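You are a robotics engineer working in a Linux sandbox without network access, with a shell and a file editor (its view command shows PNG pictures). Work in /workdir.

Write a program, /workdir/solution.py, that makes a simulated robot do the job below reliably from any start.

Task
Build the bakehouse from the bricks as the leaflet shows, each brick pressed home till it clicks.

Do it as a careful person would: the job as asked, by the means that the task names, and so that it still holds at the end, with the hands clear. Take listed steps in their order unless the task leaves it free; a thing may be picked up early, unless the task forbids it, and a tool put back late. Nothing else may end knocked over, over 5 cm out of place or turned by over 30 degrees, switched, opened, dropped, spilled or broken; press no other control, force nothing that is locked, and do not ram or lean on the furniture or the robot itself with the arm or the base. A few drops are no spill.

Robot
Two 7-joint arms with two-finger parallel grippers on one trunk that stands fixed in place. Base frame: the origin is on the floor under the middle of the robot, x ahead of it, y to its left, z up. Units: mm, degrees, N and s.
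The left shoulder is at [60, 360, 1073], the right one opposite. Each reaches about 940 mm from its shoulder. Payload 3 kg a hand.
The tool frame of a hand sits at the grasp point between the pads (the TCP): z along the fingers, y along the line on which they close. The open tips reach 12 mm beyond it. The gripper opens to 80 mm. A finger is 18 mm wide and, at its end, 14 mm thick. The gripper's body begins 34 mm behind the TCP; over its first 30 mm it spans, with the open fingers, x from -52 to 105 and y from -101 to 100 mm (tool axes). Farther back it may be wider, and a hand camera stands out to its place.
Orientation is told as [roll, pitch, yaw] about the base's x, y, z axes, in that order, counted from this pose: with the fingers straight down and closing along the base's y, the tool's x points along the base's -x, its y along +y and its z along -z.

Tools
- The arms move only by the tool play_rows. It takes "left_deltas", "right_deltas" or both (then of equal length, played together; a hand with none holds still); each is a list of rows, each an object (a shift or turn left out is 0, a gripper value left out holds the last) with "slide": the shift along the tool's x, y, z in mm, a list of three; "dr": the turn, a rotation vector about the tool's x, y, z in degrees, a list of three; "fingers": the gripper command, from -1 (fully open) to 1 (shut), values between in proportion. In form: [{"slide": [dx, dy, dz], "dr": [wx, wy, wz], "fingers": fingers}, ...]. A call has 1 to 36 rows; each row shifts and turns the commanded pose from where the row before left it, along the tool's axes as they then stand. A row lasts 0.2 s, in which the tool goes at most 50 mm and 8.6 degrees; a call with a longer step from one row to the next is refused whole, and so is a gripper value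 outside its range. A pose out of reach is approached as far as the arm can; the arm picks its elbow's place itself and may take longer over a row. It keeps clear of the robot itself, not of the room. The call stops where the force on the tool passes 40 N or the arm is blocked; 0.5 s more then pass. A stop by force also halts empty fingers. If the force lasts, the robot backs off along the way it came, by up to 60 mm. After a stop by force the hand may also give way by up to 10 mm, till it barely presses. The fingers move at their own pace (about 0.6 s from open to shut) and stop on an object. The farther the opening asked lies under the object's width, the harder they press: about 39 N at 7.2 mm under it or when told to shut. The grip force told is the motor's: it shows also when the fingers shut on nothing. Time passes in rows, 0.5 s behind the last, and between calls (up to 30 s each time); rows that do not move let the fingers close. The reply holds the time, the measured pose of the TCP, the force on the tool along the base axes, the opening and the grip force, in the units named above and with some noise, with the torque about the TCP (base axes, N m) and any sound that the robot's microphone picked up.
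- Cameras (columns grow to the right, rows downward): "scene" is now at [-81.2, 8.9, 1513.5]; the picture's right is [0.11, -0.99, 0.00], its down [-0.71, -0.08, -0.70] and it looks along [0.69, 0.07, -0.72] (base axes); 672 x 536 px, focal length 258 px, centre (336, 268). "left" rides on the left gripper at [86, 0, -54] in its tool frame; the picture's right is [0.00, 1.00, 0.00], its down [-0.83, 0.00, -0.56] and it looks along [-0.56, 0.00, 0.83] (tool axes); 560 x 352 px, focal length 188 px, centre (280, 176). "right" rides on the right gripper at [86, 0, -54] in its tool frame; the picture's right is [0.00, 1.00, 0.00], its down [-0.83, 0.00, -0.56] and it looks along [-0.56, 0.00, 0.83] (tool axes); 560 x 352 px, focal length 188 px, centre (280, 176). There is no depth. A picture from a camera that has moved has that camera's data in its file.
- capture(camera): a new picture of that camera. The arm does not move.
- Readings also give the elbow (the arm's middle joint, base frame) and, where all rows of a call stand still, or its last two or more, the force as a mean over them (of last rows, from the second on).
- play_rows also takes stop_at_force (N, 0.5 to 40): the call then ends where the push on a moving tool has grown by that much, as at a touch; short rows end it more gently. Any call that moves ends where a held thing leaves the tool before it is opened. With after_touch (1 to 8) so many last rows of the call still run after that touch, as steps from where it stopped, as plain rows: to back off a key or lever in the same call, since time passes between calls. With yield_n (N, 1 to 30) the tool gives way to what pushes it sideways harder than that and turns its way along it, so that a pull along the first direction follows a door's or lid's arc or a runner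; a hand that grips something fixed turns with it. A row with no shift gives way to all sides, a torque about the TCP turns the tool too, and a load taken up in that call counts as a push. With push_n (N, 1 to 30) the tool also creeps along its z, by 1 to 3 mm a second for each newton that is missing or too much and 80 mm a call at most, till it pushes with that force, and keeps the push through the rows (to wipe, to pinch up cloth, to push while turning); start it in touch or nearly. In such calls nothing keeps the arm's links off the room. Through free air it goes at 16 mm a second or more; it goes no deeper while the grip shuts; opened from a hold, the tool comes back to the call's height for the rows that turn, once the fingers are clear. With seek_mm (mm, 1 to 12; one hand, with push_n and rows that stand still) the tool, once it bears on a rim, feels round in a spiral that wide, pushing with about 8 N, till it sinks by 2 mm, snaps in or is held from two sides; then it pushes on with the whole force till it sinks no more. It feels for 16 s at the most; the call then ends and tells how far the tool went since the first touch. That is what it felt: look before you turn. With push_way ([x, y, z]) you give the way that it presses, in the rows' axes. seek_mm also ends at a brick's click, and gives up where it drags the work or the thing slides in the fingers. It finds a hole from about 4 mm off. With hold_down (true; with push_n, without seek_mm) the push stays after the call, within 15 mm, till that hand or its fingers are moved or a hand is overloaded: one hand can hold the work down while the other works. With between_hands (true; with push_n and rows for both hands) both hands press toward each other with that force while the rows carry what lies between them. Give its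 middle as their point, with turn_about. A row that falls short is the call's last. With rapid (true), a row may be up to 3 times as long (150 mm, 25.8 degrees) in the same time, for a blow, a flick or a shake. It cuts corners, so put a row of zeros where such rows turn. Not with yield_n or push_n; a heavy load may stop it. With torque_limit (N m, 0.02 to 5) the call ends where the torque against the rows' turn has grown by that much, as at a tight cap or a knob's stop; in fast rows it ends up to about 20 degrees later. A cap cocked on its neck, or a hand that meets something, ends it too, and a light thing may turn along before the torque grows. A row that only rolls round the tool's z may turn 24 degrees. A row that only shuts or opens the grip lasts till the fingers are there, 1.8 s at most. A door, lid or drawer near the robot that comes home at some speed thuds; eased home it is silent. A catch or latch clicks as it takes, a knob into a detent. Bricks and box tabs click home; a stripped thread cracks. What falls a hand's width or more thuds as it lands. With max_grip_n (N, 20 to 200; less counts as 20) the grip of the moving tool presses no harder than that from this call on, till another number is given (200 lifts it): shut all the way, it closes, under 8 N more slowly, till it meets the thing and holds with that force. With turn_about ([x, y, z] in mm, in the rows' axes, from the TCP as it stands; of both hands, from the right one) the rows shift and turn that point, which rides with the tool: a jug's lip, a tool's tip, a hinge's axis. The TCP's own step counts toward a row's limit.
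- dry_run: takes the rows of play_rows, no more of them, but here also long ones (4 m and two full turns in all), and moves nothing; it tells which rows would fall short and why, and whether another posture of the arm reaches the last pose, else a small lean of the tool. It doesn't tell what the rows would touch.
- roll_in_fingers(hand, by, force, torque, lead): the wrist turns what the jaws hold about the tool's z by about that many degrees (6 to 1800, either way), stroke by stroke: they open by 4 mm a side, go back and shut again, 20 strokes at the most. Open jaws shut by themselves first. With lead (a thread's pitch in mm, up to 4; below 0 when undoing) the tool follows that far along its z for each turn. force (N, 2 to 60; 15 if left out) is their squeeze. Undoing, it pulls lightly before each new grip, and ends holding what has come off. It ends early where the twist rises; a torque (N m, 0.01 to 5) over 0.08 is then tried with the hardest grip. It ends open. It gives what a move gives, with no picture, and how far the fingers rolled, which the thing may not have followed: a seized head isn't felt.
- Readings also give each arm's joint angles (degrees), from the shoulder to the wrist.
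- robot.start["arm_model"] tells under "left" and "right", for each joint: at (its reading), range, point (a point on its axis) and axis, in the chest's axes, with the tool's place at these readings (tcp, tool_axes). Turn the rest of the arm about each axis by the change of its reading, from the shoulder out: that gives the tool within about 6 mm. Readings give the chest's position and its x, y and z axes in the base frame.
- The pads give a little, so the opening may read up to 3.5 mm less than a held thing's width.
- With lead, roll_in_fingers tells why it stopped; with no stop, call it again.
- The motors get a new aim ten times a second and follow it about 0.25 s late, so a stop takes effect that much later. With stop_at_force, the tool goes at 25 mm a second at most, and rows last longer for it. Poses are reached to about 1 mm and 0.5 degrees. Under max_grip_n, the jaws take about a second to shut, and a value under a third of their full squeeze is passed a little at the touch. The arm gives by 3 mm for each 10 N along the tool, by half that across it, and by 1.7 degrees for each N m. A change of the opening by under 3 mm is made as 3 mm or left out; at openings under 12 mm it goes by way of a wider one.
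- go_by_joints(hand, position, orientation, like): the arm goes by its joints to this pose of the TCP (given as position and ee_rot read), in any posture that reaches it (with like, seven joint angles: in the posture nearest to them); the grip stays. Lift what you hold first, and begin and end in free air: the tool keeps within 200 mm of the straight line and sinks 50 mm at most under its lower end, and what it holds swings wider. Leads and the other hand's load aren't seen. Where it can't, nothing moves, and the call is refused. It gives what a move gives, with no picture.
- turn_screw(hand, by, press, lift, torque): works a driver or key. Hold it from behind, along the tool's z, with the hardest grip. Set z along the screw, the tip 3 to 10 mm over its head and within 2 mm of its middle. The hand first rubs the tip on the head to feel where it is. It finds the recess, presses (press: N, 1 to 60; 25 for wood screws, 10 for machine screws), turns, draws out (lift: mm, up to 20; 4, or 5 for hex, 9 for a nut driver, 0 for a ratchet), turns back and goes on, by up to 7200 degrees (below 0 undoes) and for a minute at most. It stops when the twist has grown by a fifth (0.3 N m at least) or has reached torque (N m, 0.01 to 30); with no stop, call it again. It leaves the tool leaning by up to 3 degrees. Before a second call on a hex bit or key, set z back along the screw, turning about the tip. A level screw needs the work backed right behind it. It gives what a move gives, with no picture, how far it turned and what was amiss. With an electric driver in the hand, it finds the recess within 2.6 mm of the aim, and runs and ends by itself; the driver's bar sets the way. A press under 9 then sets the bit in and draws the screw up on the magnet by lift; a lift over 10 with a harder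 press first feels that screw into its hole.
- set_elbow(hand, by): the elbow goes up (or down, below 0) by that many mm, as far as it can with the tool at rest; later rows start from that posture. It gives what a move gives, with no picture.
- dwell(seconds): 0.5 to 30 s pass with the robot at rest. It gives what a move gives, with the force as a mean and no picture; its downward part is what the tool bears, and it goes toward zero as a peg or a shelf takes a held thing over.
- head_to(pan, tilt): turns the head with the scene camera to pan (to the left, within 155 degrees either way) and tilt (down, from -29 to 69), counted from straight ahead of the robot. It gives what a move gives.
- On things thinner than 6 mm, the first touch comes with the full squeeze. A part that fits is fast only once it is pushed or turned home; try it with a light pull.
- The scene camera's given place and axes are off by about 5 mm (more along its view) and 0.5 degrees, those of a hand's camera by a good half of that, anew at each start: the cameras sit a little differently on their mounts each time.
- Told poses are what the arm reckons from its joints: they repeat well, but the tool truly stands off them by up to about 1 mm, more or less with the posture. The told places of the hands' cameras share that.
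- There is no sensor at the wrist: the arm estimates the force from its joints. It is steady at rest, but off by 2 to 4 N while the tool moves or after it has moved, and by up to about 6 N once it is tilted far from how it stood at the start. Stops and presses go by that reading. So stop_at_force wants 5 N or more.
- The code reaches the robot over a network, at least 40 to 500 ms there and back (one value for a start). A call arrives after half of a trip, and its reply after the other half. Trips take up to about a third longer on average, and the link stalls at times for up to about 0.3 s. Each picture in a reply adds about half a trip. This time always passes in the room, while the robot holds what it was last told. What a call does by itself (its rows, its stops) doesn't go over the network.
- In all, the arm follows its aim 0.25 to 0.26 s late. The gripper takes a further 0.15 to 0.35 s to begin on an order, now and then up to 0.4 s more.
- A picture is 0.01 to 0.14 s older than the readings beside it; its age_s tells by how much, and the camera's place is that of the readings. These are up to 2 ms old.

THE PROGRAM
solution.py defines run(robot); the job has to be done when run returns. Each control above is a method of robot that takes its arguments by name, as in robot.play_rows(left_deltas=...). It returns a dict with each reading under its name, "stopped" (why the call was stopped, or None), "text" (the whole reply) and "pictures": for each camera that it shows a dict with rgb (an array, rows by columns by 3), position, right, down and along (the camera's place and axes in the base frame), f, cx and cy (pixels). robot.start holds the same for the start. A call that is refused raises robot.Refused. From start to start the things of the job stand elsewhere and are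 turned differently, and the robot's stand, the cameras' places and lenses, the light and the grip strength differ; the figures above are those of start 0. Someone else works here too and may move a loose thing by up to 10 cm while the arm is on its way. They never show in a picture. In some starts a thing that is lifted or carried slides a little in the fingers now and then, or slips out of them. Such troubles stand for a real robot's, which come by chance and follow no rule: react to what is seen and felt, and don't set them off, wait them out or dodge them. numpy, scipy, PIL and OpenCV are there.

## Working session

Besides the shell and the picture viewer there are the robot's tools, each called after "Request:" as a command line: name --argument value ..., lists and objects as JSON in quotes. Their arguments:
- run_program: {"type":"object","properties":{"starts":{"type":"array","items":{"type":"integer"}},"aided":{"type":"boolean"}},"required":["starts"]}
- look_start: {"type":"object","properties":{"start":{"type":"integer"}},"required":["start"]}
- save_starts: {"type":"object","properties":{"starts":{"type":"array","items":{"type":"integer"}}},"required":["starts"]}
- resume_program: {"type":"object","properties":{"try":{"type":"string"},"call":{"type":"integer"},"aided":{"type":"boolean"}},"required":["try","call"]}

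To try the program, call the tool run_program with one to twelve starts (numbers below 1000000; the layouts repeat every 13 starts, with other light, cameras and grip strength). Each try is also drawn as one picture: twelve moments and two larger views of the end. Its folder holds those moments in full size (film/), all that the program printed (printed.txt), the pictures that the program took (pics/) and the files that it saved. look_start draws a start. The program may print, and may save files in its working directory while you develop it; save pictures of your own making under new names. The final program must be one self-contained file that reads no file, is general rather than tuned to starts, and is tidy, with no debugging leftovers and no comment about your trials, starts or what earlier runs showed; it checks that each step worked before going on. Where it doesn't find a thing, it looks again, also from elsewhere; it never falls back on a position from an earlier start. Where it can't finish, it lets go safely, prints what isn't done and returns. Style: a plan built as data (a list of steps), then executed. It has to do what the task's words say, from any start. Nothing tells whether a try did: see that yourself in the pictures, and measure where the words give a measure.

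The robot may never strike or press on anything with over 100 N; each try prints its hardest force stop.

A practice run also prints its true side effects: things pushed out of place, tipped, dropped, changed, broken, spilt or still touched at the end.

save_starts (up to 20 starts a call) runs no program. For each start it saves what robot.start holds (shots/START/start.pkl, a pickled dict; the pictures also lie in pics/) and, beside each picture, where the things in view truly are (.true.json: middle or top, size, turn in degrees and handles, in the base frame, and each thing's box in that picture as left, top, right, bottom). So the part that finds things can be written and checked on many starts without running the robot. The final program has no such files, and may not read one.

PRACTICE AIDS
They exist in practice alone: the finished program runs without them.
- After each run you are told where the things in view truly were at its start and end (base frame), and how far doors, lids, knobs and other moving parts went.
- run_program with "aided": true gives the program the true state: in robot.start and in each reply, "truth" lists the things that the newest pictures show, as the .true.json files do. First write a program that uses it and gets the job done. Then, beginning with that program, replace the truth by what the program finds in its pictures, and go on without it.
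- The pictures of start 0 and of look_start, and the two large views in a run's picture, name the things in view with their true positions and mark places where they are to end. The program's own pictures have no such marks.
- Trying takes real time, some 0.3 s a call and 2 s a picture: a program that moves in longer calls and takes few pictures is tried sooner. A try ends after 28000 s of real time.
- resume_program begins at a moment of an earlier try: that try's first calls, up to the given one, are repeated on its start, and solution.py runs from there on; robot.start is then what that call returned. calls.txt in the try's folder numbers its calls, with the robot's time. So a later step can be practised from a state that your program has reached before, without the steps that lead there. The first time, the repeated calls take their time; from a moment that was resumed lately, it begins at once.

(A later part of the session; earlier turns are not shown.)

View /workdir/runs/025_start3/film.png

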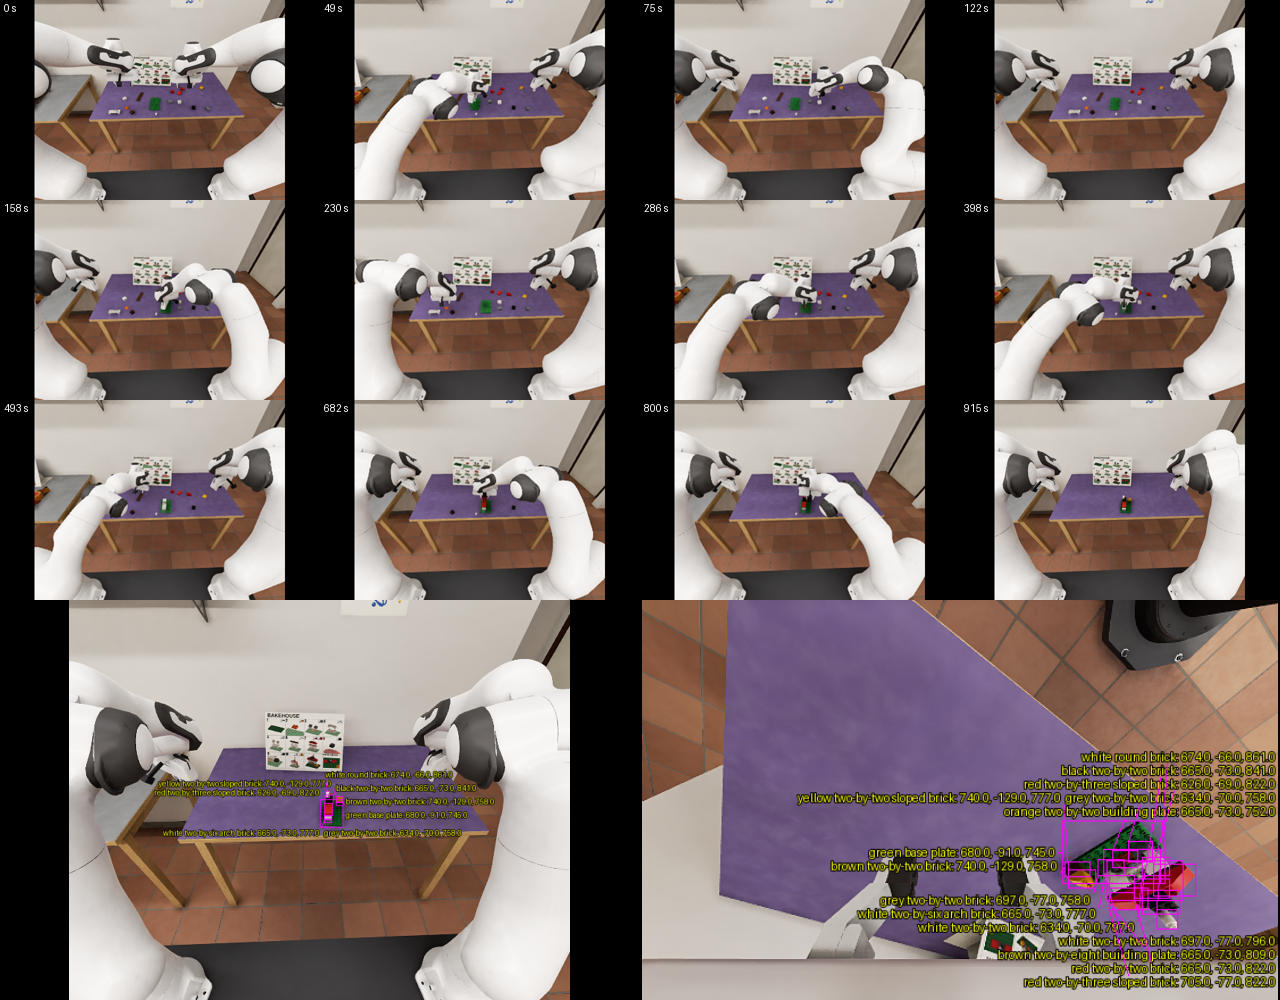

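```bash
cd /workdir && wc -l src/*.py && cat src/a_model.py src/b_vision.py
```

```text
  185 src/a_model.py
  443 src/b_vision.py
  224 src/c_arm.py
  162 src/d_map.py
  318 src/e_planner.py
  470 src/f_builder.py
 1802 total
"""Builds the brick bakehouse of the leaflet with two arms and their hand cameras.

Units are mm and degrees. A pose is a 4 x 4 matrix. A part's frame sits in the middle of its
underside, x along its length (down the slope, if it has one) and z up.
"""
from collections import Counter, namedtuple
from functools import lru_cache
from itertools import product

import cv2
import numpy as np
from scipy.optimize import least_squares, linear_sum_assignment
from scipy.spatial import ConvexHull
from scipy.spatial.transform import Rotation

# ------------------------------------------------------------------------------------------
# Geometry


def pose(xyz=(0, 0, 0), turn=(0, 0, 0)):
    matrix = np.eye(4)
    matrix[:3, :3] = Rotation.from_rotvec(turn, degrees=True).as_matrix()
    matrix[:3, 3] = xyz
    return matrix


def flat(x, y, z, yaw=0.0):
    return pose((x, y, z), (0, 0, yaw))


def six(matrix):
    """A pose as its shift and its rotation vector."""
    return np.r_[matrix[:3, 3], Rotation.from_matrix(matrix[:3, :3]).as_rotvec(degrees=True)]


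def shifted(matrix, by):
    return pose(by) @ matrix


def at_height(matrix, z):
    return shifted(matrix, (0, 0, z - matrix[2, 3]))


def carry(matrix, points):
    return np.asarray(points, float) @ matrix[:3, :3].T + matrix[:3, 3]


def yaw_of(matrix):
    return np.degrees(np.arctan2(matrix[1, 0], matrix[0, 0]))


def level(matrix, z):
    """A pose laid flat at a height."""
    return flat(*matrix[:2, 3], z, yaw_of(matrix))


def wrap(angle, period=360.0):
    return (angle + period / 2) % period - period / 2


def corners(xs, ys, zs):
    return np.array([(x, y, z) for x in xs for y in ys for z in zs], float)


def hull(points):
    return cv2.convexHull(np.asarray(points, np.float32)[:, :2].copy())[:, 0]


inv = np.linalg.inv
norm = np.linalg.norm

# ------------------------------------------------------------------------------------------
# The parts

PITCH, BRICK, PLATE, PLAY, LIP = 16.0, 19.2, 6.4, 0.2, 6.7
STUD_HEIGHT, STUD_RADIUS, HOLE_RADIUS, HOLE_DEPTH = 4.2, 4.68, 2.85, 3.8
TOP, SIDES, SLANT, STUD_WALLS, STUD_TOP, HOLE_WALL, HOLE_FLOOR, SHADES = 0, 1, 5, 6, 10, 11, 12, 13
CIRCLE = np.array([(np.cos(a), np.sin(a), 0) for a in np.linspace(0, 2 * np.pi, 17)])


class Solid:
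    """Faces in drawing order, each with the number of the shade it takes."""

    def __init__(self):
        self.faces = []
        self.holes = np.zeros((0, 3))

    def add(self, polygons, shade):
        polygons = np.array(polygons, float)
        normal = np.cross(polygons[0], np.roll(polygons[0], -1, 0)).sum(0)
        self.faces.append((polygons, normal, shade))

    def add_prism(self, profile, y0, y1):
        """A profile in x and z, anticlockwise, drawn out along y."""
        edges = list(zip(profile, profile[1:] + profile[:1]))
        for (x0, z0), (x1, z1) in sorted(edges, key=lambda e: -e[1][0] + e[0][0]):
            shade = (SIDES + 2 + (z1 > z0) if x0 == x1 else TOP if z0 == z1 and x1 < x0 else SLANT)
            self.add([[(x0, y0, z0), (x0, y1, z0), (x1, y1, z1), (x1, y0, z1)]], shade)
        self.add([[(x, y0, z) for x, z in profile]], SIDES)
        self.add([[(x, y1, z) for x, z in profile[::-1]]], SIDES + 1)
        return self

    def add_cylinders(self, feet, radius, height, wall_shade, top_shade):
        rim, up = feet[:, None] + CIRCLE * radius, np.array([0, 0, height])
        for i in range(16):
            self.add(np.stack([rim[:, i], rim[:, i + 1], rim[:, i + 1] + up, rim[:, i] + up], 1),
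                     wall_shade + i // 4)
        self.add(rim[:, :-1] + up, top_shade)


class Kind(Solid):
    """One kind of part: its looks and its measures."""

    def __init__(self, name, colour, long, wide, height, form="block"):
        super().__init__()
        self.name, self.colour, self.height, self.form = name, colour, height, form
        self.half = a, b = long * PITCH / 2 - PLAY, wide * PITCH / 2 - PLAY
        self.shape = (long, wide, height, form)
        self.period = {"slope": 360, "round": 30}.get(form, 90 if long == wide else 180)
        columns = 1 if form == "slope" else long
        studs = np.array([((i - (long - 1) / 2) * PITCH, (j - (wide - 1) / 2) * PITCH, height)
                          for i in range(columns) for j in range(wide)])
        if form == "round":
            self.add_cylinders(np.zeros((1, 3)), a, height, SIDES, TOP)
        else:
            profile = [(-a, 0), (a, 0), (a, height), (-a, height)]
            if form == "slope":
                profile[2:3] = [(a, LIP), (PITCH - PLAY - a, height)]
            if form == "arch":
                profile[1:1] = [(-32 * np.cos(t), 12.8 * np.sin(t)) for t in np.linspace(0, np.pi, 11)]
            self.add_prism(profile, -b, b)
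        self.add_cylinders(studs, STUD_RADIUS, STUD_HEIGHT, STUD_WALLS, STUD_TOP)
        self.holes = studs + (0, 0, STUD_HEIGHT)
        self.add(self.holes[:, None] + CIRCLE[:-1] * HOLE_RADIUS, HOLE_WALL)
        points = np.concatenate([polygons.reshape(-1, 3) for polygons, _, _ in self.faces])
        self.shell = points[ConvexHull(points).vertices]
        top = height + STUD_HEIGHT
        self.box = corners((-a, a), (-b, b), (0, top))
        low, ridge = (LIP + 1, 13 - a) if form == "slope" else (top, 0)
        self.column = np.array([(x, y, z) for y in (-b, b)
                                for x, z in ((-a, -200), (a, -200), (a, low), (ridge, top), (-a, top))])
        self.slant = np.array([top - low, 0, a - ridge]) / np.hypot(top - low, a - ridge)

    def stances(self, at):
        """The poses in which the part looks just as it does in the given one."""
        return [at @ flat(0, 0, 0, yaw) for yaw in range(0, 360, self.period)]


BASE = Kind("green base plate", "green", 10, 6, PLATE)
ORANGE = Kind("orange plate", "orange", 2, 2, PLATE)
GREY = Kind("grey brick", "neutral", 2, 2, BRICK)
ARCH = Kind("white arch", "neutral", 6, 2, BRICK, "arch")
WHITE = Kind("white brick", "neutral", 2, 2, BRICK)
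BEAM = Kind("long brown plate", "brown", 8, 2, PLATE)
RED = Kind("red brick", "red", 2, 2, BRICK)
ROOF = Kind("red slope", "red", 3, 2, BRICK, "slope")
BLACK = Kind("black brick", "neutral", 2, 2, BRICK)
BROWN = Kind("brown brick", "brown", 2, 2, BRICK)
ROUND = Kind("white round brick", "neutral", 1, 1, BRICK, "round")
YELLOW = Kind("yellow slope", "yellow", 2, 2, BRICK, "slope")
KINDS = [BASE, ORANGE, GREY, ARCH, WHITE, BEAM, RED, ROOF, BLACK, BROWN, ROUND, YELLOW]
UNKNOWN = Kind("unknown thing", None, 3, 3, 30)
PAD = Solid().add_prism([(-9, -5), (9, -5), (9, 12.5), (-9, 12.5)], -4.7, 4.7)

# ------------------------------------------------------------------------------------------
# The plan: the leaflet's steps on the base plate, each part with its pose in the plate's frame

Step = namedtuple("Step", "number kind at")
PLAN = [
    Step(2, ORANGE, flat(-16, 16, 6.4)),
    Step(3, GREY, flat(-48, 16, 6.4)),
    Step(3, GREY, flat(16, 16, 6.4)),
    Step(4, ARCH, flat(-16, 16, 25.6)),
    Step(5, WHITE, flat(-48, 16, 44.8)),
    Step(5, WHITE, flat(16, 16, 44.8)),
    Step(6, BEAM, flat(-16, 16, 64.0)),
    Step(7, RED, flat(-16, 16, 70.4)),
    Step(7, ROOF, flat(-56, 16, 70.4, 180)),
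    Step(7, ROOF, flat(24, 16, 70.4)),
    Step(8, BLACK, flat(-16, 16, 89.6)),
    Step(9, BROWN, flat(64, -32, 6.4)),
    Step(10, ROUND, flat(-8, 24, 108.8)),
    Step(10, YELLOW, flat(64, -32, 25.6)),
]

# ------------------------------------------------------------------------------------------
# Pictures

CAMERA_IN_TOOL = pose((86.3, 0, -54.1)) @ pose(turn=(0, 0, 90)) @ pose(turn=(-34.2, 0, 0))
UNSEEN, TABLE, GREENISH, NEUTRAL, REDDISH, WARM = range(6)
ON_TABLE = (10, 10, 1, 0, 0, 10)
FINE = 4  # drawings are made this many times finer than the picture


def blur(image, sigma):
    return cv2.GaussianBlur(image, (0, 0), sigma)


def weighted_blur(image, weight, sigma):
    weight = weight.astype(np.float32)
    return blur(image * weight[..., None], sigma) / (blur(weight, sigma)[..., None] + 1e-12)


def disc(radius):
    return cv2.getStructuringElement(cv2.MORPH_ELLIPSE, (2 * int(radius) + 1,) * 2)


def grown(mask, radius):
    return cv2.dilate(np.uint8(mask), disc(radius)) > 0


def opened(mask, radius):
    return cv2.morphologyEx(np.uint8(mask), cv2.MORPH_OPEN, disc(radius)) > 0


def pixels_of(mask):
    return cv2.findNonZero(np.uint8(mask))[:, 0] + 0.5


def finger_pieces(width):
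    """Convex pieces that cover both fingers, in the tool frame."""
    pieces = []
    for side in (-1, 1):
        def ys(inner, outer):
            return side * (width / 2 + inner), side * (width / 2 + outer)
        pieces += [corners((-9.5, 9.5), ys(0, 14.5), (-5.5, 13)),
                   np.r_[corners((-10, 10), ys(8, 15), (-5,)), corners((-12, 12), ys(17, 27), (-22,))],
                   corners((-12, 12), ys(10, 27), (-40, -19))]
    return pieces


class View:
    """A hand camera's picture, with its pixels sorted into colour families."""

    def __init__(self, picture, mount, width):
        self.rgb = picture["rgb"].astype(np.float32)
        self.focal, self.centre = picture["f"], np.array([picture["cx"], picture["cy"]])
        self.size = np.array(self.rgb.shape[1::-1])
        axes = np.stack([picture["right"], picture["down"], picture["along"]], 1)
        self.told = pose(picture["position"], Rotation.from_matrix(axes).as_rotvec(degrees=True))
        self.tool = self.told @ inv(CAMERA_IN_TOOL)
        self.width = width
        self.use_mount(mount)
        self.sort_colours()

    def use_mount(self, mount):
        self.camera = self.told @ mount
        self.eye = self.camera[:3, 3]
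        self.from_base = inv(self.camera)
        pieces = finger_pieces(self.width) + [corners((-22, 22), (-105, 105), (-45, -31))]
        self.hand = self.cover([carry(self.tool, piece) for piece in pieces], 3)

    def project(self, points):
        seen = carry(self.from_base, points)
        return seen[..., :2] / np.maximum(seen[..., 2:], 5) * self.focal + self.centre

    def on_plane(self, pixels, z):
        flat_rays = (np.asarray(pixels, float) - self.centre) / self.focal
        rays = np.concatenate([flat_rays, np.ones_like(flat_rays[..., :1])], -1) @ self.camera[:3, :3].T
        return self.eye + rays * (z - self.eye[2]) / np.minimum(rays[..., 2:], -1e-3)

    def cover(self, pieces, margin=0):
        """The pixels that convex pieces (points in the base frame) cover."""
        mask = np.zeros(self.size[::-1], np.uint8)
        for piece in pieces:
            cv2.fillConvexPoly(mask, np.round((hull(self.project(piece)) - 0.5) * 8).astype(np.int32), 1, shift=3)
        return cv2.dilate(mask, disc(margin)) > 0

    @property
    def blind(self):
        """The pixels that tell nothing about the table: the hand, the room and the picture's rim."""
        return self.hand | grown(np.pad(self.over_table[1:-1, 1:-1] == 0, 1, constant_values=True), 1)

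    def sort_colours(self):
        """The purple table top serves as the reference that takes the colour cast out. A blurred
        edge pixel goes to the table or to the part, whichever makes up most of its colour."""
        smooth = blur(self.rgb, 0.6)
        red, green, blue = np.log(smooth + 8).transpose(2, 0, 1)
        purple = ((red + blue) / 2 - green > 0.14) & (blue > green + 0.03) & (red < blue + 0.35) & ~self.hand
        reference = np.median(smooth[purple], 0) if purple.sum() > 500 else (118, 96, 133)
        smooth = smooth / np.float32(reference) * np.float32((120, 90, 150))
        self.logs = np.log(smooth + 8)
        family = self.families(self.logs)
        other = opened(family != TABLE, 1)
        near = grown(other, 3)
        ground = weighted_blur(smooth, ~near + 1e-4 * ~other, 4)
        part = weighted_blur(smooth, other * norm(smooth - ground, axis=-1) ** 2, 1.3)
        share = ((smooth - ground) * (part - ground)).sum(-1) / (norm(part - ground, axis=-1) ** 2 + 1)
        on_top = ~grown(~other, 1) | other & (share > 0.3) | near & (share > 0.5)
        gaps = [cv2.distanceTransform(np.uint8(~opened(family == f, 2 if f == REDDISH else 1)), cv2.DIST_L2, 3)
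                for f in range(GREENISH, WARM + 1)]
        self.family = np.where(on_top, GREENISH + np.argmin(gaps, 0), TABLE).astype(np.uint8)
        bare = opened(~on_top & ~self.hand, 5)
        self.over_table = np.zeros(bare.shape, np.uint8)
        if bare.any():
            cv2.fillConvexPoly(self.over_table, np.int32(hull(pixels_of(bare))), 1)

    def families(self, logs):
        a, b = self.chroma(logs)
        return np.select([logs.max(-1) < 3.6, (logs[..., 2] > 3.9) & (0.45 * a + 0.89 * b > 0.21) & (a < 0.45) & (a > -0.05), a < -0.16,
                          (np.hypot(a, b) < 0.27) | (b > a), b > -0.45 * a], [NEUTRAL, TABLE, GREENISH, NEUTRAL, REDDISH], WARM)

    @staticmethod
    def chroma(logs):
        return logs[..., 0] - logs[..., 1] - 0.09, logs[..., 2] - logs[..., 1] - 0.13

    def against_table(self, patch):
        """The picture's logarithmic colours, counted from the brightness of the table round a patch."""
        ground = grown(patch, 12) & ~grown(patch, 5) & (self.family == TABLE)
        return self.logs - (np.median(self.logs[ground].mean(1)) if ground.any() else 4.75)

    def colour_of(self, patch):
        """The name of a patch's colour. Glare pales it, but hardly changes the strength of the hue."""
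        cores = (~grown(~patch, 2), ~grown(~patch, 1), patch)
        logs = self.against_table(patch)[next(core for core in cores if core.sum() >= min(12, patch.sum()))]
        a, b = self.chroma(logs)
        saturation = np.hypot(a, b)
        strength = saturation * np.exp(logs.mean(1))
        if np.median(saturation) < 0.145 or np.median(strength) < 0.08:
            return "neutral"
        vivid = saturation >= np.median(saturation)
        hue = np.degrees(np.median(np.arctan2(-b[vivid], a[vivid])))
        if abs(hue) > 105:
            return "green"
        if np.percentile(strength, 85) < 0.44:
            return "brown"
        return "red" if hue < 20 else "orange" if hue < 67 else "yellow"

    def neutral_brick(self, patch, at):
        """Tells white from grey from black by the brick's top, which is lit as the table is."""
        top = self.cover([carry(at, corners((-15, 15), (-15, 15), (BRICK,)))]) & ~grown(~patch, 1)
        light = np.percentile(self.against_table(patch)[top if top.any() else patch].mean(1), 60)
        return WHITE if light > 0.52 - norm(at[:3, 3] - self.eye) / 3000 else GREY if light > -0.15 else BLACK

    def from_above(self, image, z, origin, shape, step):
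        """An image laid out on the level z: columns run along x, rows along y."""
        grid = np.array([[step, 0, origin[0]], [0, step, origin[1]], [0, 0, z], [0, 0, 1]])
        lens = np.array([[self.focal, 0, self.centre[0] - 0.5], [0, self.focal, self.centre[1] - 0.5], [0, 0, 1]])
< truncated lines 347-365 >
...nes.append(hull(view.eye + rays * (z - view.eye[2]) / np.minimum(rays[:, 2:], -1)) - middle)
    inner = int(min(np.abs(np.concatenate(outlines)).max(), 200) / step) + 2
    reach = int(radius / step) + 1
    laid = view.from_above(evidence, z, middle - (inner + reach) * step, (2 * (inner + reach) + 1,) * 2, step)
    best = (-np.inf, guess)
    for turn, outline in zip(turns, outlines):
        stamp = np.zeros((2 * inner + 1,) * 2, np.uint8)
        cv2.fillConvexPoly(stamp, np.round((outline / step + inner) * 8).astype(np.int32), 1, shift=3)
        scores = cv2.matchTemplate(laid, stamp.astype(np.float32), cv2.TM_CCORR)
        top = scores.max()
        if top > best[0]:
            rows, columns = np.nonzero(scores >= top - 0.002 * abs(top))
            place = middle + (np.array([columns.mean(), rows.mean()]) - reach) * step
            best = (top, shifted(turn, (*place, guess[2, 3])))
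    return best[1]


def fit_rim(view, kind, patch, hidden, guess, leeway):
    """Refines a part's pose until its outline runs along the border between a patch and the table."""
    table = (view.family == TABLE) & ~hidden & ~patch
    rim = [pixels_of(border) + half
           for border, half in (((patch[:, 1:] & table[:, :-1]) | (patch[:, :-1] & table[:, 1:]), (0.5, 0)),
                                ((patch[1:] & table[:-1]) | (patch[:-1] & table[1:]), (0, 0.5))) if border.any()]
    if sum(map(len, rim)) < 20:
        return guess
    rim = np.concatenate(rim)
    rim = rim[::len(rim) // 250 + 1]
    spread = np.diag(leeway)[np.flatnonzero(leeway)]

    def placed(values):
        change = values @ spread
        return guess @ pose(change[:3], change[3:])

    def errors(values):
        pixels = view.project(carry(placed(values), kind.shell))
        outline = pixels[cv2.convexHull(np.float32(pixels), returnPoints=False)[:, 0]]
        normals = (np.roll(outline, -1, 0) - outline)[:, ::-1] * (1, -1)
        normals /= norm(normals, axis=1, keepdims=True) + 1e-9
        outside = (rim @ normals.T - (outline * normals).sum(1)).max(1)
        return np.r_[np.arcsinh(outside - 0.7), 2 * values]

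    return placed(least_squares(errors, np.zeros(len(spread)), loss="soft_l1", x_scale=0.1, max_nfev=20, ftol=1e-4).x)


def draw(canvas, solid, placed, focal, centre, first_shade):
    """Paints a solid's shade numbers; placed is its pose in the camera frame."""
    def paint(polygons, shade):
        seen = carry(placed, polygons)
        seen = seen[seen[..., 2].min(1) > 10]
        if len(seen):
            pixels = (seen[..., :2] / seen[..., 2:] * focal + centre) * FINE - 0.5
            cv2.fillPoly(canvas, list(np.round(pixels * 16).astype(np.int32)), int(first_shade + shade), shift=4)

    eye = inv(placed)[:3, 3]
    for polygons, normal, shade in solid.faces:
        facing = (eye - polygons[:, 0]) @ normal > 0
        if facing.any():
            paint(polygons[facing], shade)
    sight = eye - solid.holes
    slip = sight[:, :2] * HOLE_DEPTH / (np.abs(sight[:, 2:]) + HOLE_DEPTH)
    shows = (norm(slip, axis=1) < 1.9 * HOLE_RADIUS) & (sight[:, 2] > 0)
    if shows.any():
        slip = slip[shows]
        angles = (np.arctan2(slip[:, 1:], slip[:, :1])
                  + np.arccos(norm(slip, axis=1, keepdims=True) / 2 / HOLE_RADIUS) * np.linspace(-1, 1, 7))
        arc = np.stack([np.cos(angles), np.sin(angles)], -1) * HOLE_RADIUS
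        floor = np.concatenate([arc, slip[:, None] - arc[:, 1:-1]], 1)
        paint(solid.holes[shows][:, None] + np.pad(floor, ((0, 0), (0, 0), (0, 1))), HOLE_FLOOR)


Fit = namedtuple("Fit", "pose information misfit")


def fit_looks(view, group, guess, leeway, scales, hidden, behind=(), prior=None):
    """Refines the pose of a rigid group of parts until its drawing matches the picture.

    group lists (kind, pose in the group), behind lists (solid, pose in the base frame) in drawing
    order. leeway gives the spread of the six pose values about the prior (0 holds one fixed).
    The faces' colours are fitted too, and only local contrast counts, so shadows and glare do not.
    """
    leeway = np.array(leeway, float)
    free = np.flatnonzero(leeway)
    prior = guess if prior is None else prior
    points = np.concatenate([carry(at, kind.box) for kind, at in group])
    pixels = view.project(carry(guess, points))
    low = np.clip(pixels.min(0) - 12, 0, view.size - 24).astype(int)
    high = np.clip(pixels.max(0) + 12, low + 24, view.size).astype(int)
    window = np.s_[low[1]:high[1], low[0]:high[0]]
    size = tuple(int(n) for n in high - low)
    usable = ~hidden[window]
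    eye = carry(inv(guess), view.eye)
    group = sorted(group, key=lambda part: (round(part[1][2, 3]), -norm(part[1][:3, 3] - eye)))
    backdrop = np.zeros((size[1] * FINE, size[0] * FINE), np.uint8)
    for i, (solid, at) in enumerate(behind):
        draw(backdrop, solid, view.from_base @ at, view.focal, view.centre - low, 1 + i * SHADES)
    own = 1 + len(behind) * SHADES
    mm_per_pixel = norm(eye - points.mean(0)) / view.focal
    nudges = 0.6 * mm_per_pixel * np.r_[np.ones(3), np.full(3, 57.3 / norm(points, axis=1).mean())]

    def drawing(at):
        canvas = backdrop.copy()
        for i, (kind, local) in enumerate(group):
            draw(canvas, kind, view.from_base @ at @ local, view.focal, view.centre - low, own + i * SHADES)
        return canvas

    def shrunk(image):
        return cv2.resize(image, size, interpolation=cv2.INTER_AREA).astype(np.float32)

    result = Fit(guess, None, 1.0)
    for scale in scales:
        soft = np.hypot(scale, 0.6)
        canvas = drawing(result.pose)
        seen = blur(view.rgb[window], scale)
        near = cv2.dilate(shrunk(cv2.compare(canvas, own, cv2.CMP_GE)), disc(2 * scale + 2)) > 0
        near &= usable
        if near.sum() < 40:
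            return Fit(guess, None, 1.0)
        shades = np.flatnonzero(cv2.calcHist([canvas], [0], None, [256], [0, 256]))
        shares = np.stack([blur(shrunk(cv2.compare(canvas, int(s), cv2.CMP_EQ)), soft)[near] / 255 for s in shades], 1)
        kernel = (int(6 * soft + 2) | 1,) * 2
        weight = near.astype(np.float32)[..., None]

        def local_mean(image):
            def spread(values):
                return cv2.blur(cv2.blur(values, kernel), kernel).reshape(values.shape)
            return spread(image * weight) / (spread(weight) + 1e-4)

        for _ in range(2):
            weighted = shares * weight[near]
            means = weighted.T @ seen[near] / (weighted.sum(0)[:, None] + 1e-6)
            colours = np.linalg.solve(weighted.T @ shares + 0.3 * np.eye(len(shades)),
                                      weighted.T @ seen[near] + 0.3 * means)
            model = np.zeros_like(seen)
            model[near] = shares @ colours
            seen_detail, model_detail = seen - local_mean(seen), model - local_mean(model)
            gain = np.clip((local_mean(seen_detail * model_detail) + 10) / (local_mean(model_detail ** 2) + 10), 0, 3)
            residual = seen_detail - gain * model_detail
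            error = local_mean((residual ** 2).sum(-1, keepdims=True))
            weight = near[..., None] / (1 + error / (3 * np.median(error[near]) + 4))
        palette = np.zeros((256, 1, 3), np.uint8)
        palette[shades, 0] = np.clip(0.8 * colours + 20, 0, 255)
        slopes = []
        for i in free:
            nudge = np.eye(6)[i] * nudges[i] * soft
            ahead, back = (shrunk(cv2.applyColorMap(drawing(result.pose @ pose(d[:3], d[3:])), palette))
                           for d in (nudge, -nudge))
            change = blur(ahead - back, soft) / (0.8 * 2 * nudge[i])
            slopes.append((gain * (change - local_mean(change)))[near].ravel())
        slopes, weights, errors = np.array(slopes, float), np.repeat(weight[near], 3), residual[near].ravel()
        weights = weights / (np.average(errors ** 2, weights=weights) * 12 * np.pi * soft ** 2 + 1e-6)
        information = np.zeros((6, 6))
        information[np.ix_(free, free)] = (slopes * weights) @ slopes.T
        stiffness = leeway[free] ** -2
        step = np.zeros(6)
        step[free] = np.linalg.solve(information[np.ix_(free, free)] + np.diag(stiffness),
                                     slopes @ (weights * errors) - stiffness * six(inv(prior) @ result.pose)[free])
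        misfit = np.sqrt((errors ** 2).sum() / ((seen_detail[near] ** 2).sum() + 1e-6))
        result = Fit(result.pose @ pose(step[:3], step[3:]), information, misfit)
    return result


Sighting = namedtuple("Sighting", "kind pose score distance patch cut")


def patches_of(mask):
    mask = cv2.morphologyEx(np.uint8(mask), cv2.MORPH_CLOSE, disc(1))
    contours = cv2.findContours(np.uint8(opened(mask, 2)), cv2.RETR_EXTERNAL, cv2.CHAIN_APPROX_SIMPLE)[0]
    return [cv2.drawContours(np.zeros_like(mask), [contour], 0, 1, -1) > 0 for contour in contours]


def readings_of(view, patch, table, hidden):
    """The parts that would explain a patch, the best first."""
    outline = hull(view.on_plane(hull(pixels_of(patch)), table + 10))
    middle = flat(*(outline.max(0) + outline.min(0)) / 2, table)
    distance = norm(middle[:3, 3] - view.eye)
    if (not 120 < cv2.contourArea(outline) < 32000 or np.ptp(outline, axis=0).max() > 300
            or distance > 2.2 * (view.eye[2] - table)):
        return []
    colour = view.colour_of(patch)
    cut = grown(patch, 3)[hidden].any()
    readings = [Sighting(UNKNOWN, middle, 0.65, distance, patch, cut)]
    for kind in KINDS:
        if kind.colour == colour and kind not in (GREY, BLACK):
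            at = match_outline(view, kind, patch, hidden, middle, 14, kind.period / 2)
            at = fit_rim(view, kind, patch, hidden, at, ON_TABLE)
            drawn = view.cover([carry(at, kind.shell)])
            shown = drawn & (patch | ~hidden & (view.family == TABLE))
            whole = shown.sum() / (cv2.contourArea(hull(view.project(carry(at, kind.shell)))) + 1)
            score = (shown & patch).sum() / (shown | patch).sum() * min(1, whole + 0.12)
            kind = view.neutral_brick(patch, at) if kind is WHITE else kind
            readings.append(Sighting(kind, at, score, distance, patch, cut))
    return sorted(readings, key=lambda reading: -reading.score)


def sight_parts(view, table, hidden):
    """What lies on the table in one picture; a patch that no part fits is an unknown thing."""
    sightings = []
    for patch in patches_of((view.family != TABLE) & ~hidden):
        found = readings_of(view, patch, table, hidden)[:1]
        if found and found[0].score < 0.78:
            pieces = [piece for family in range(GREENISH, WARM + 1) for piece in patches_of(patch & (view.family == family))]
            split = [s for piece in pieces if len(pieces) > 1 for s in readings_of(view, piece, table, hidden)[:1]]
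            if any(s.score > found[0].score + 0.1 for s in split):
                found = split
        sightings += [s for s in found if not s.cut or s.score > 0.78 and s.kind is not ROUND]
    return sightings


def examine(view, kind, patch, guess, hidden):
    """Fits a sighted part closely. Which way a slope falls is told by its looks."""
    fits, group = [], [(kind, np.eye(4))]
    for turn in range(0, 360, {ROOF: 180, YELLOW: 90}.get(kind, 360)):
        rough = match_outline(view, kind, patch, hidden, guess @ flat(0, 0, 0, turn), 14, 25)
        rough = level(fit_rim(view, kind, patch, hidden, rough, ON_TABLE), guess[2, 3])
        fits.append(fit_looks(view, group, rough, ON_TABLE, (1.4, 0.9), hidden))
    best = min(fits, key=lambda fit: fit.misfit + 0.03 * abs(fit.pose[2, 3] - guess[2, 3]))
    return fit_looks(view, group, best.pose, ON_TABLE, (0.8, 0.7), hidden, prior=level(best.pose, guess[2, 3]))


def measure(view, group, guess, hidden, leeway, radius=15, yaw_range=9):
    """Fits the first part of a group, with the rest on it, within a radius of a guessed pose.
    Returns None for a poor fit; one that glare spoils still counts if the outline agrees."""
    kind, scales = group[0][0], (1.2, 0.8, 0.7)
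    stuff = view.family == GREENISH if kind is BASE else view.family != TABLE
    rough = guess
    if radius:
        near = view.cover([carry(guess, kind.shell)])
        patches = [patch for patch in patches_of(stuff & ~hidden) if (patch & near).sum() > 0.15 * patch.sum()]
        if not patches:
            return None
        patch = np.any(patches, 0) & stuff
        outside = hidden | (view.family != TABLE) & ~patch
        rough = match_outline(view, kind, patch, outside, guess, radius, yaw_range)
        rough = fit_rim(view, kind, patch, outside, rough, np.multiply(leeway, (1, 1, 1, 0, 0, 1)))
        scales = (2.2, 1.6) + scales
    fit = fit_looks(view, group, rough, leeway, scales, hidden, prior=level(rough, guess[2, 3]))
    drawn = view.cover([carry(fit.pose, kind.shell)])
    shown = ~hidden & ~view.cover([carry(fit.pose @ at, other.shell) for other, at in group[1:]], 2)
    wrong = ~grown(~drawn, 2) & (view.family == TABLE) | grown(drawn, 8) & ~grown(drawn, 4) & stuff
    return fit if fit.misfit < (0.88 if (wrong & shown).sum() < 0.02 * (drawn & shown).sum() else 0.45) else None


def gauge_table(view):
    """The table's height, from how large the base plate looks; None unless all of it is in view."""
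    for patch in sorted(patches_of((view.family == GREENISH) & ~view.blind), key=np.sum)[-1:]:
        middle, sides, yaw = cv2.minAreaRect(hull(view.on_plane(hull(pixels_of(patch)), view.eye[2] - 300)))
        if 1.3 < max(sides) / min(sides) < 2 and not grown(patch, 3)[view.blind].any():
            scale = np.sqrt(4 * np.prod(BASE.half) / np.prod(sides))
            place = view.eye + scale * 1.04 * (np.r_[middle, view.eye[2] - 300] - view.eye) - (0, 0, PLATE)
            guess = flat(*place, yaw + 90 * (sides[0] < sides[1]))
            fit = measure(view, [(BASE, np.eye(4))], guess, view.blind, (30, 30, 30, 0, 0, 10))
            return fit and fit.pose[2, 3]
    return None


def solve_mount(sights, guess, doubt):
    """From fits of one part in several views: how the camera really sits on its mount, the part's
    pose, and how badly the views disagree. doubt is how far the guessed height may be off."""
    floor = np.diag((0.3, 0.3, 0.3, 0.7, 0.7, 0.25)) ** 2
    roots = [inv(np.linalg.cholesky(inv(fit.information + 0.01 * np.eye(6)) + floor)) for _, fit in sights]

    def unpack(values):
        return pose(values[:3], values[3:6]), guess @ flat(*values[6:])

    def errors(values):
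        mount, at = unpack(values)
        return np.concatenate([root @ six(inv(view.told @ mount @ view.from_base @ fit.pose) @ at)
                               for root, (view, fit) in zip(roots, sights)]
                              + [values / (3, 3, 5, 0.4, 0.4, 0.4, 100, 100, doubt, 100)])

    result = least_squares(errors, np.zeros(10), loss="soft_l1")
    return *unpack(result.x), np.sqrt(np.mean(result.fun ** 2))
```

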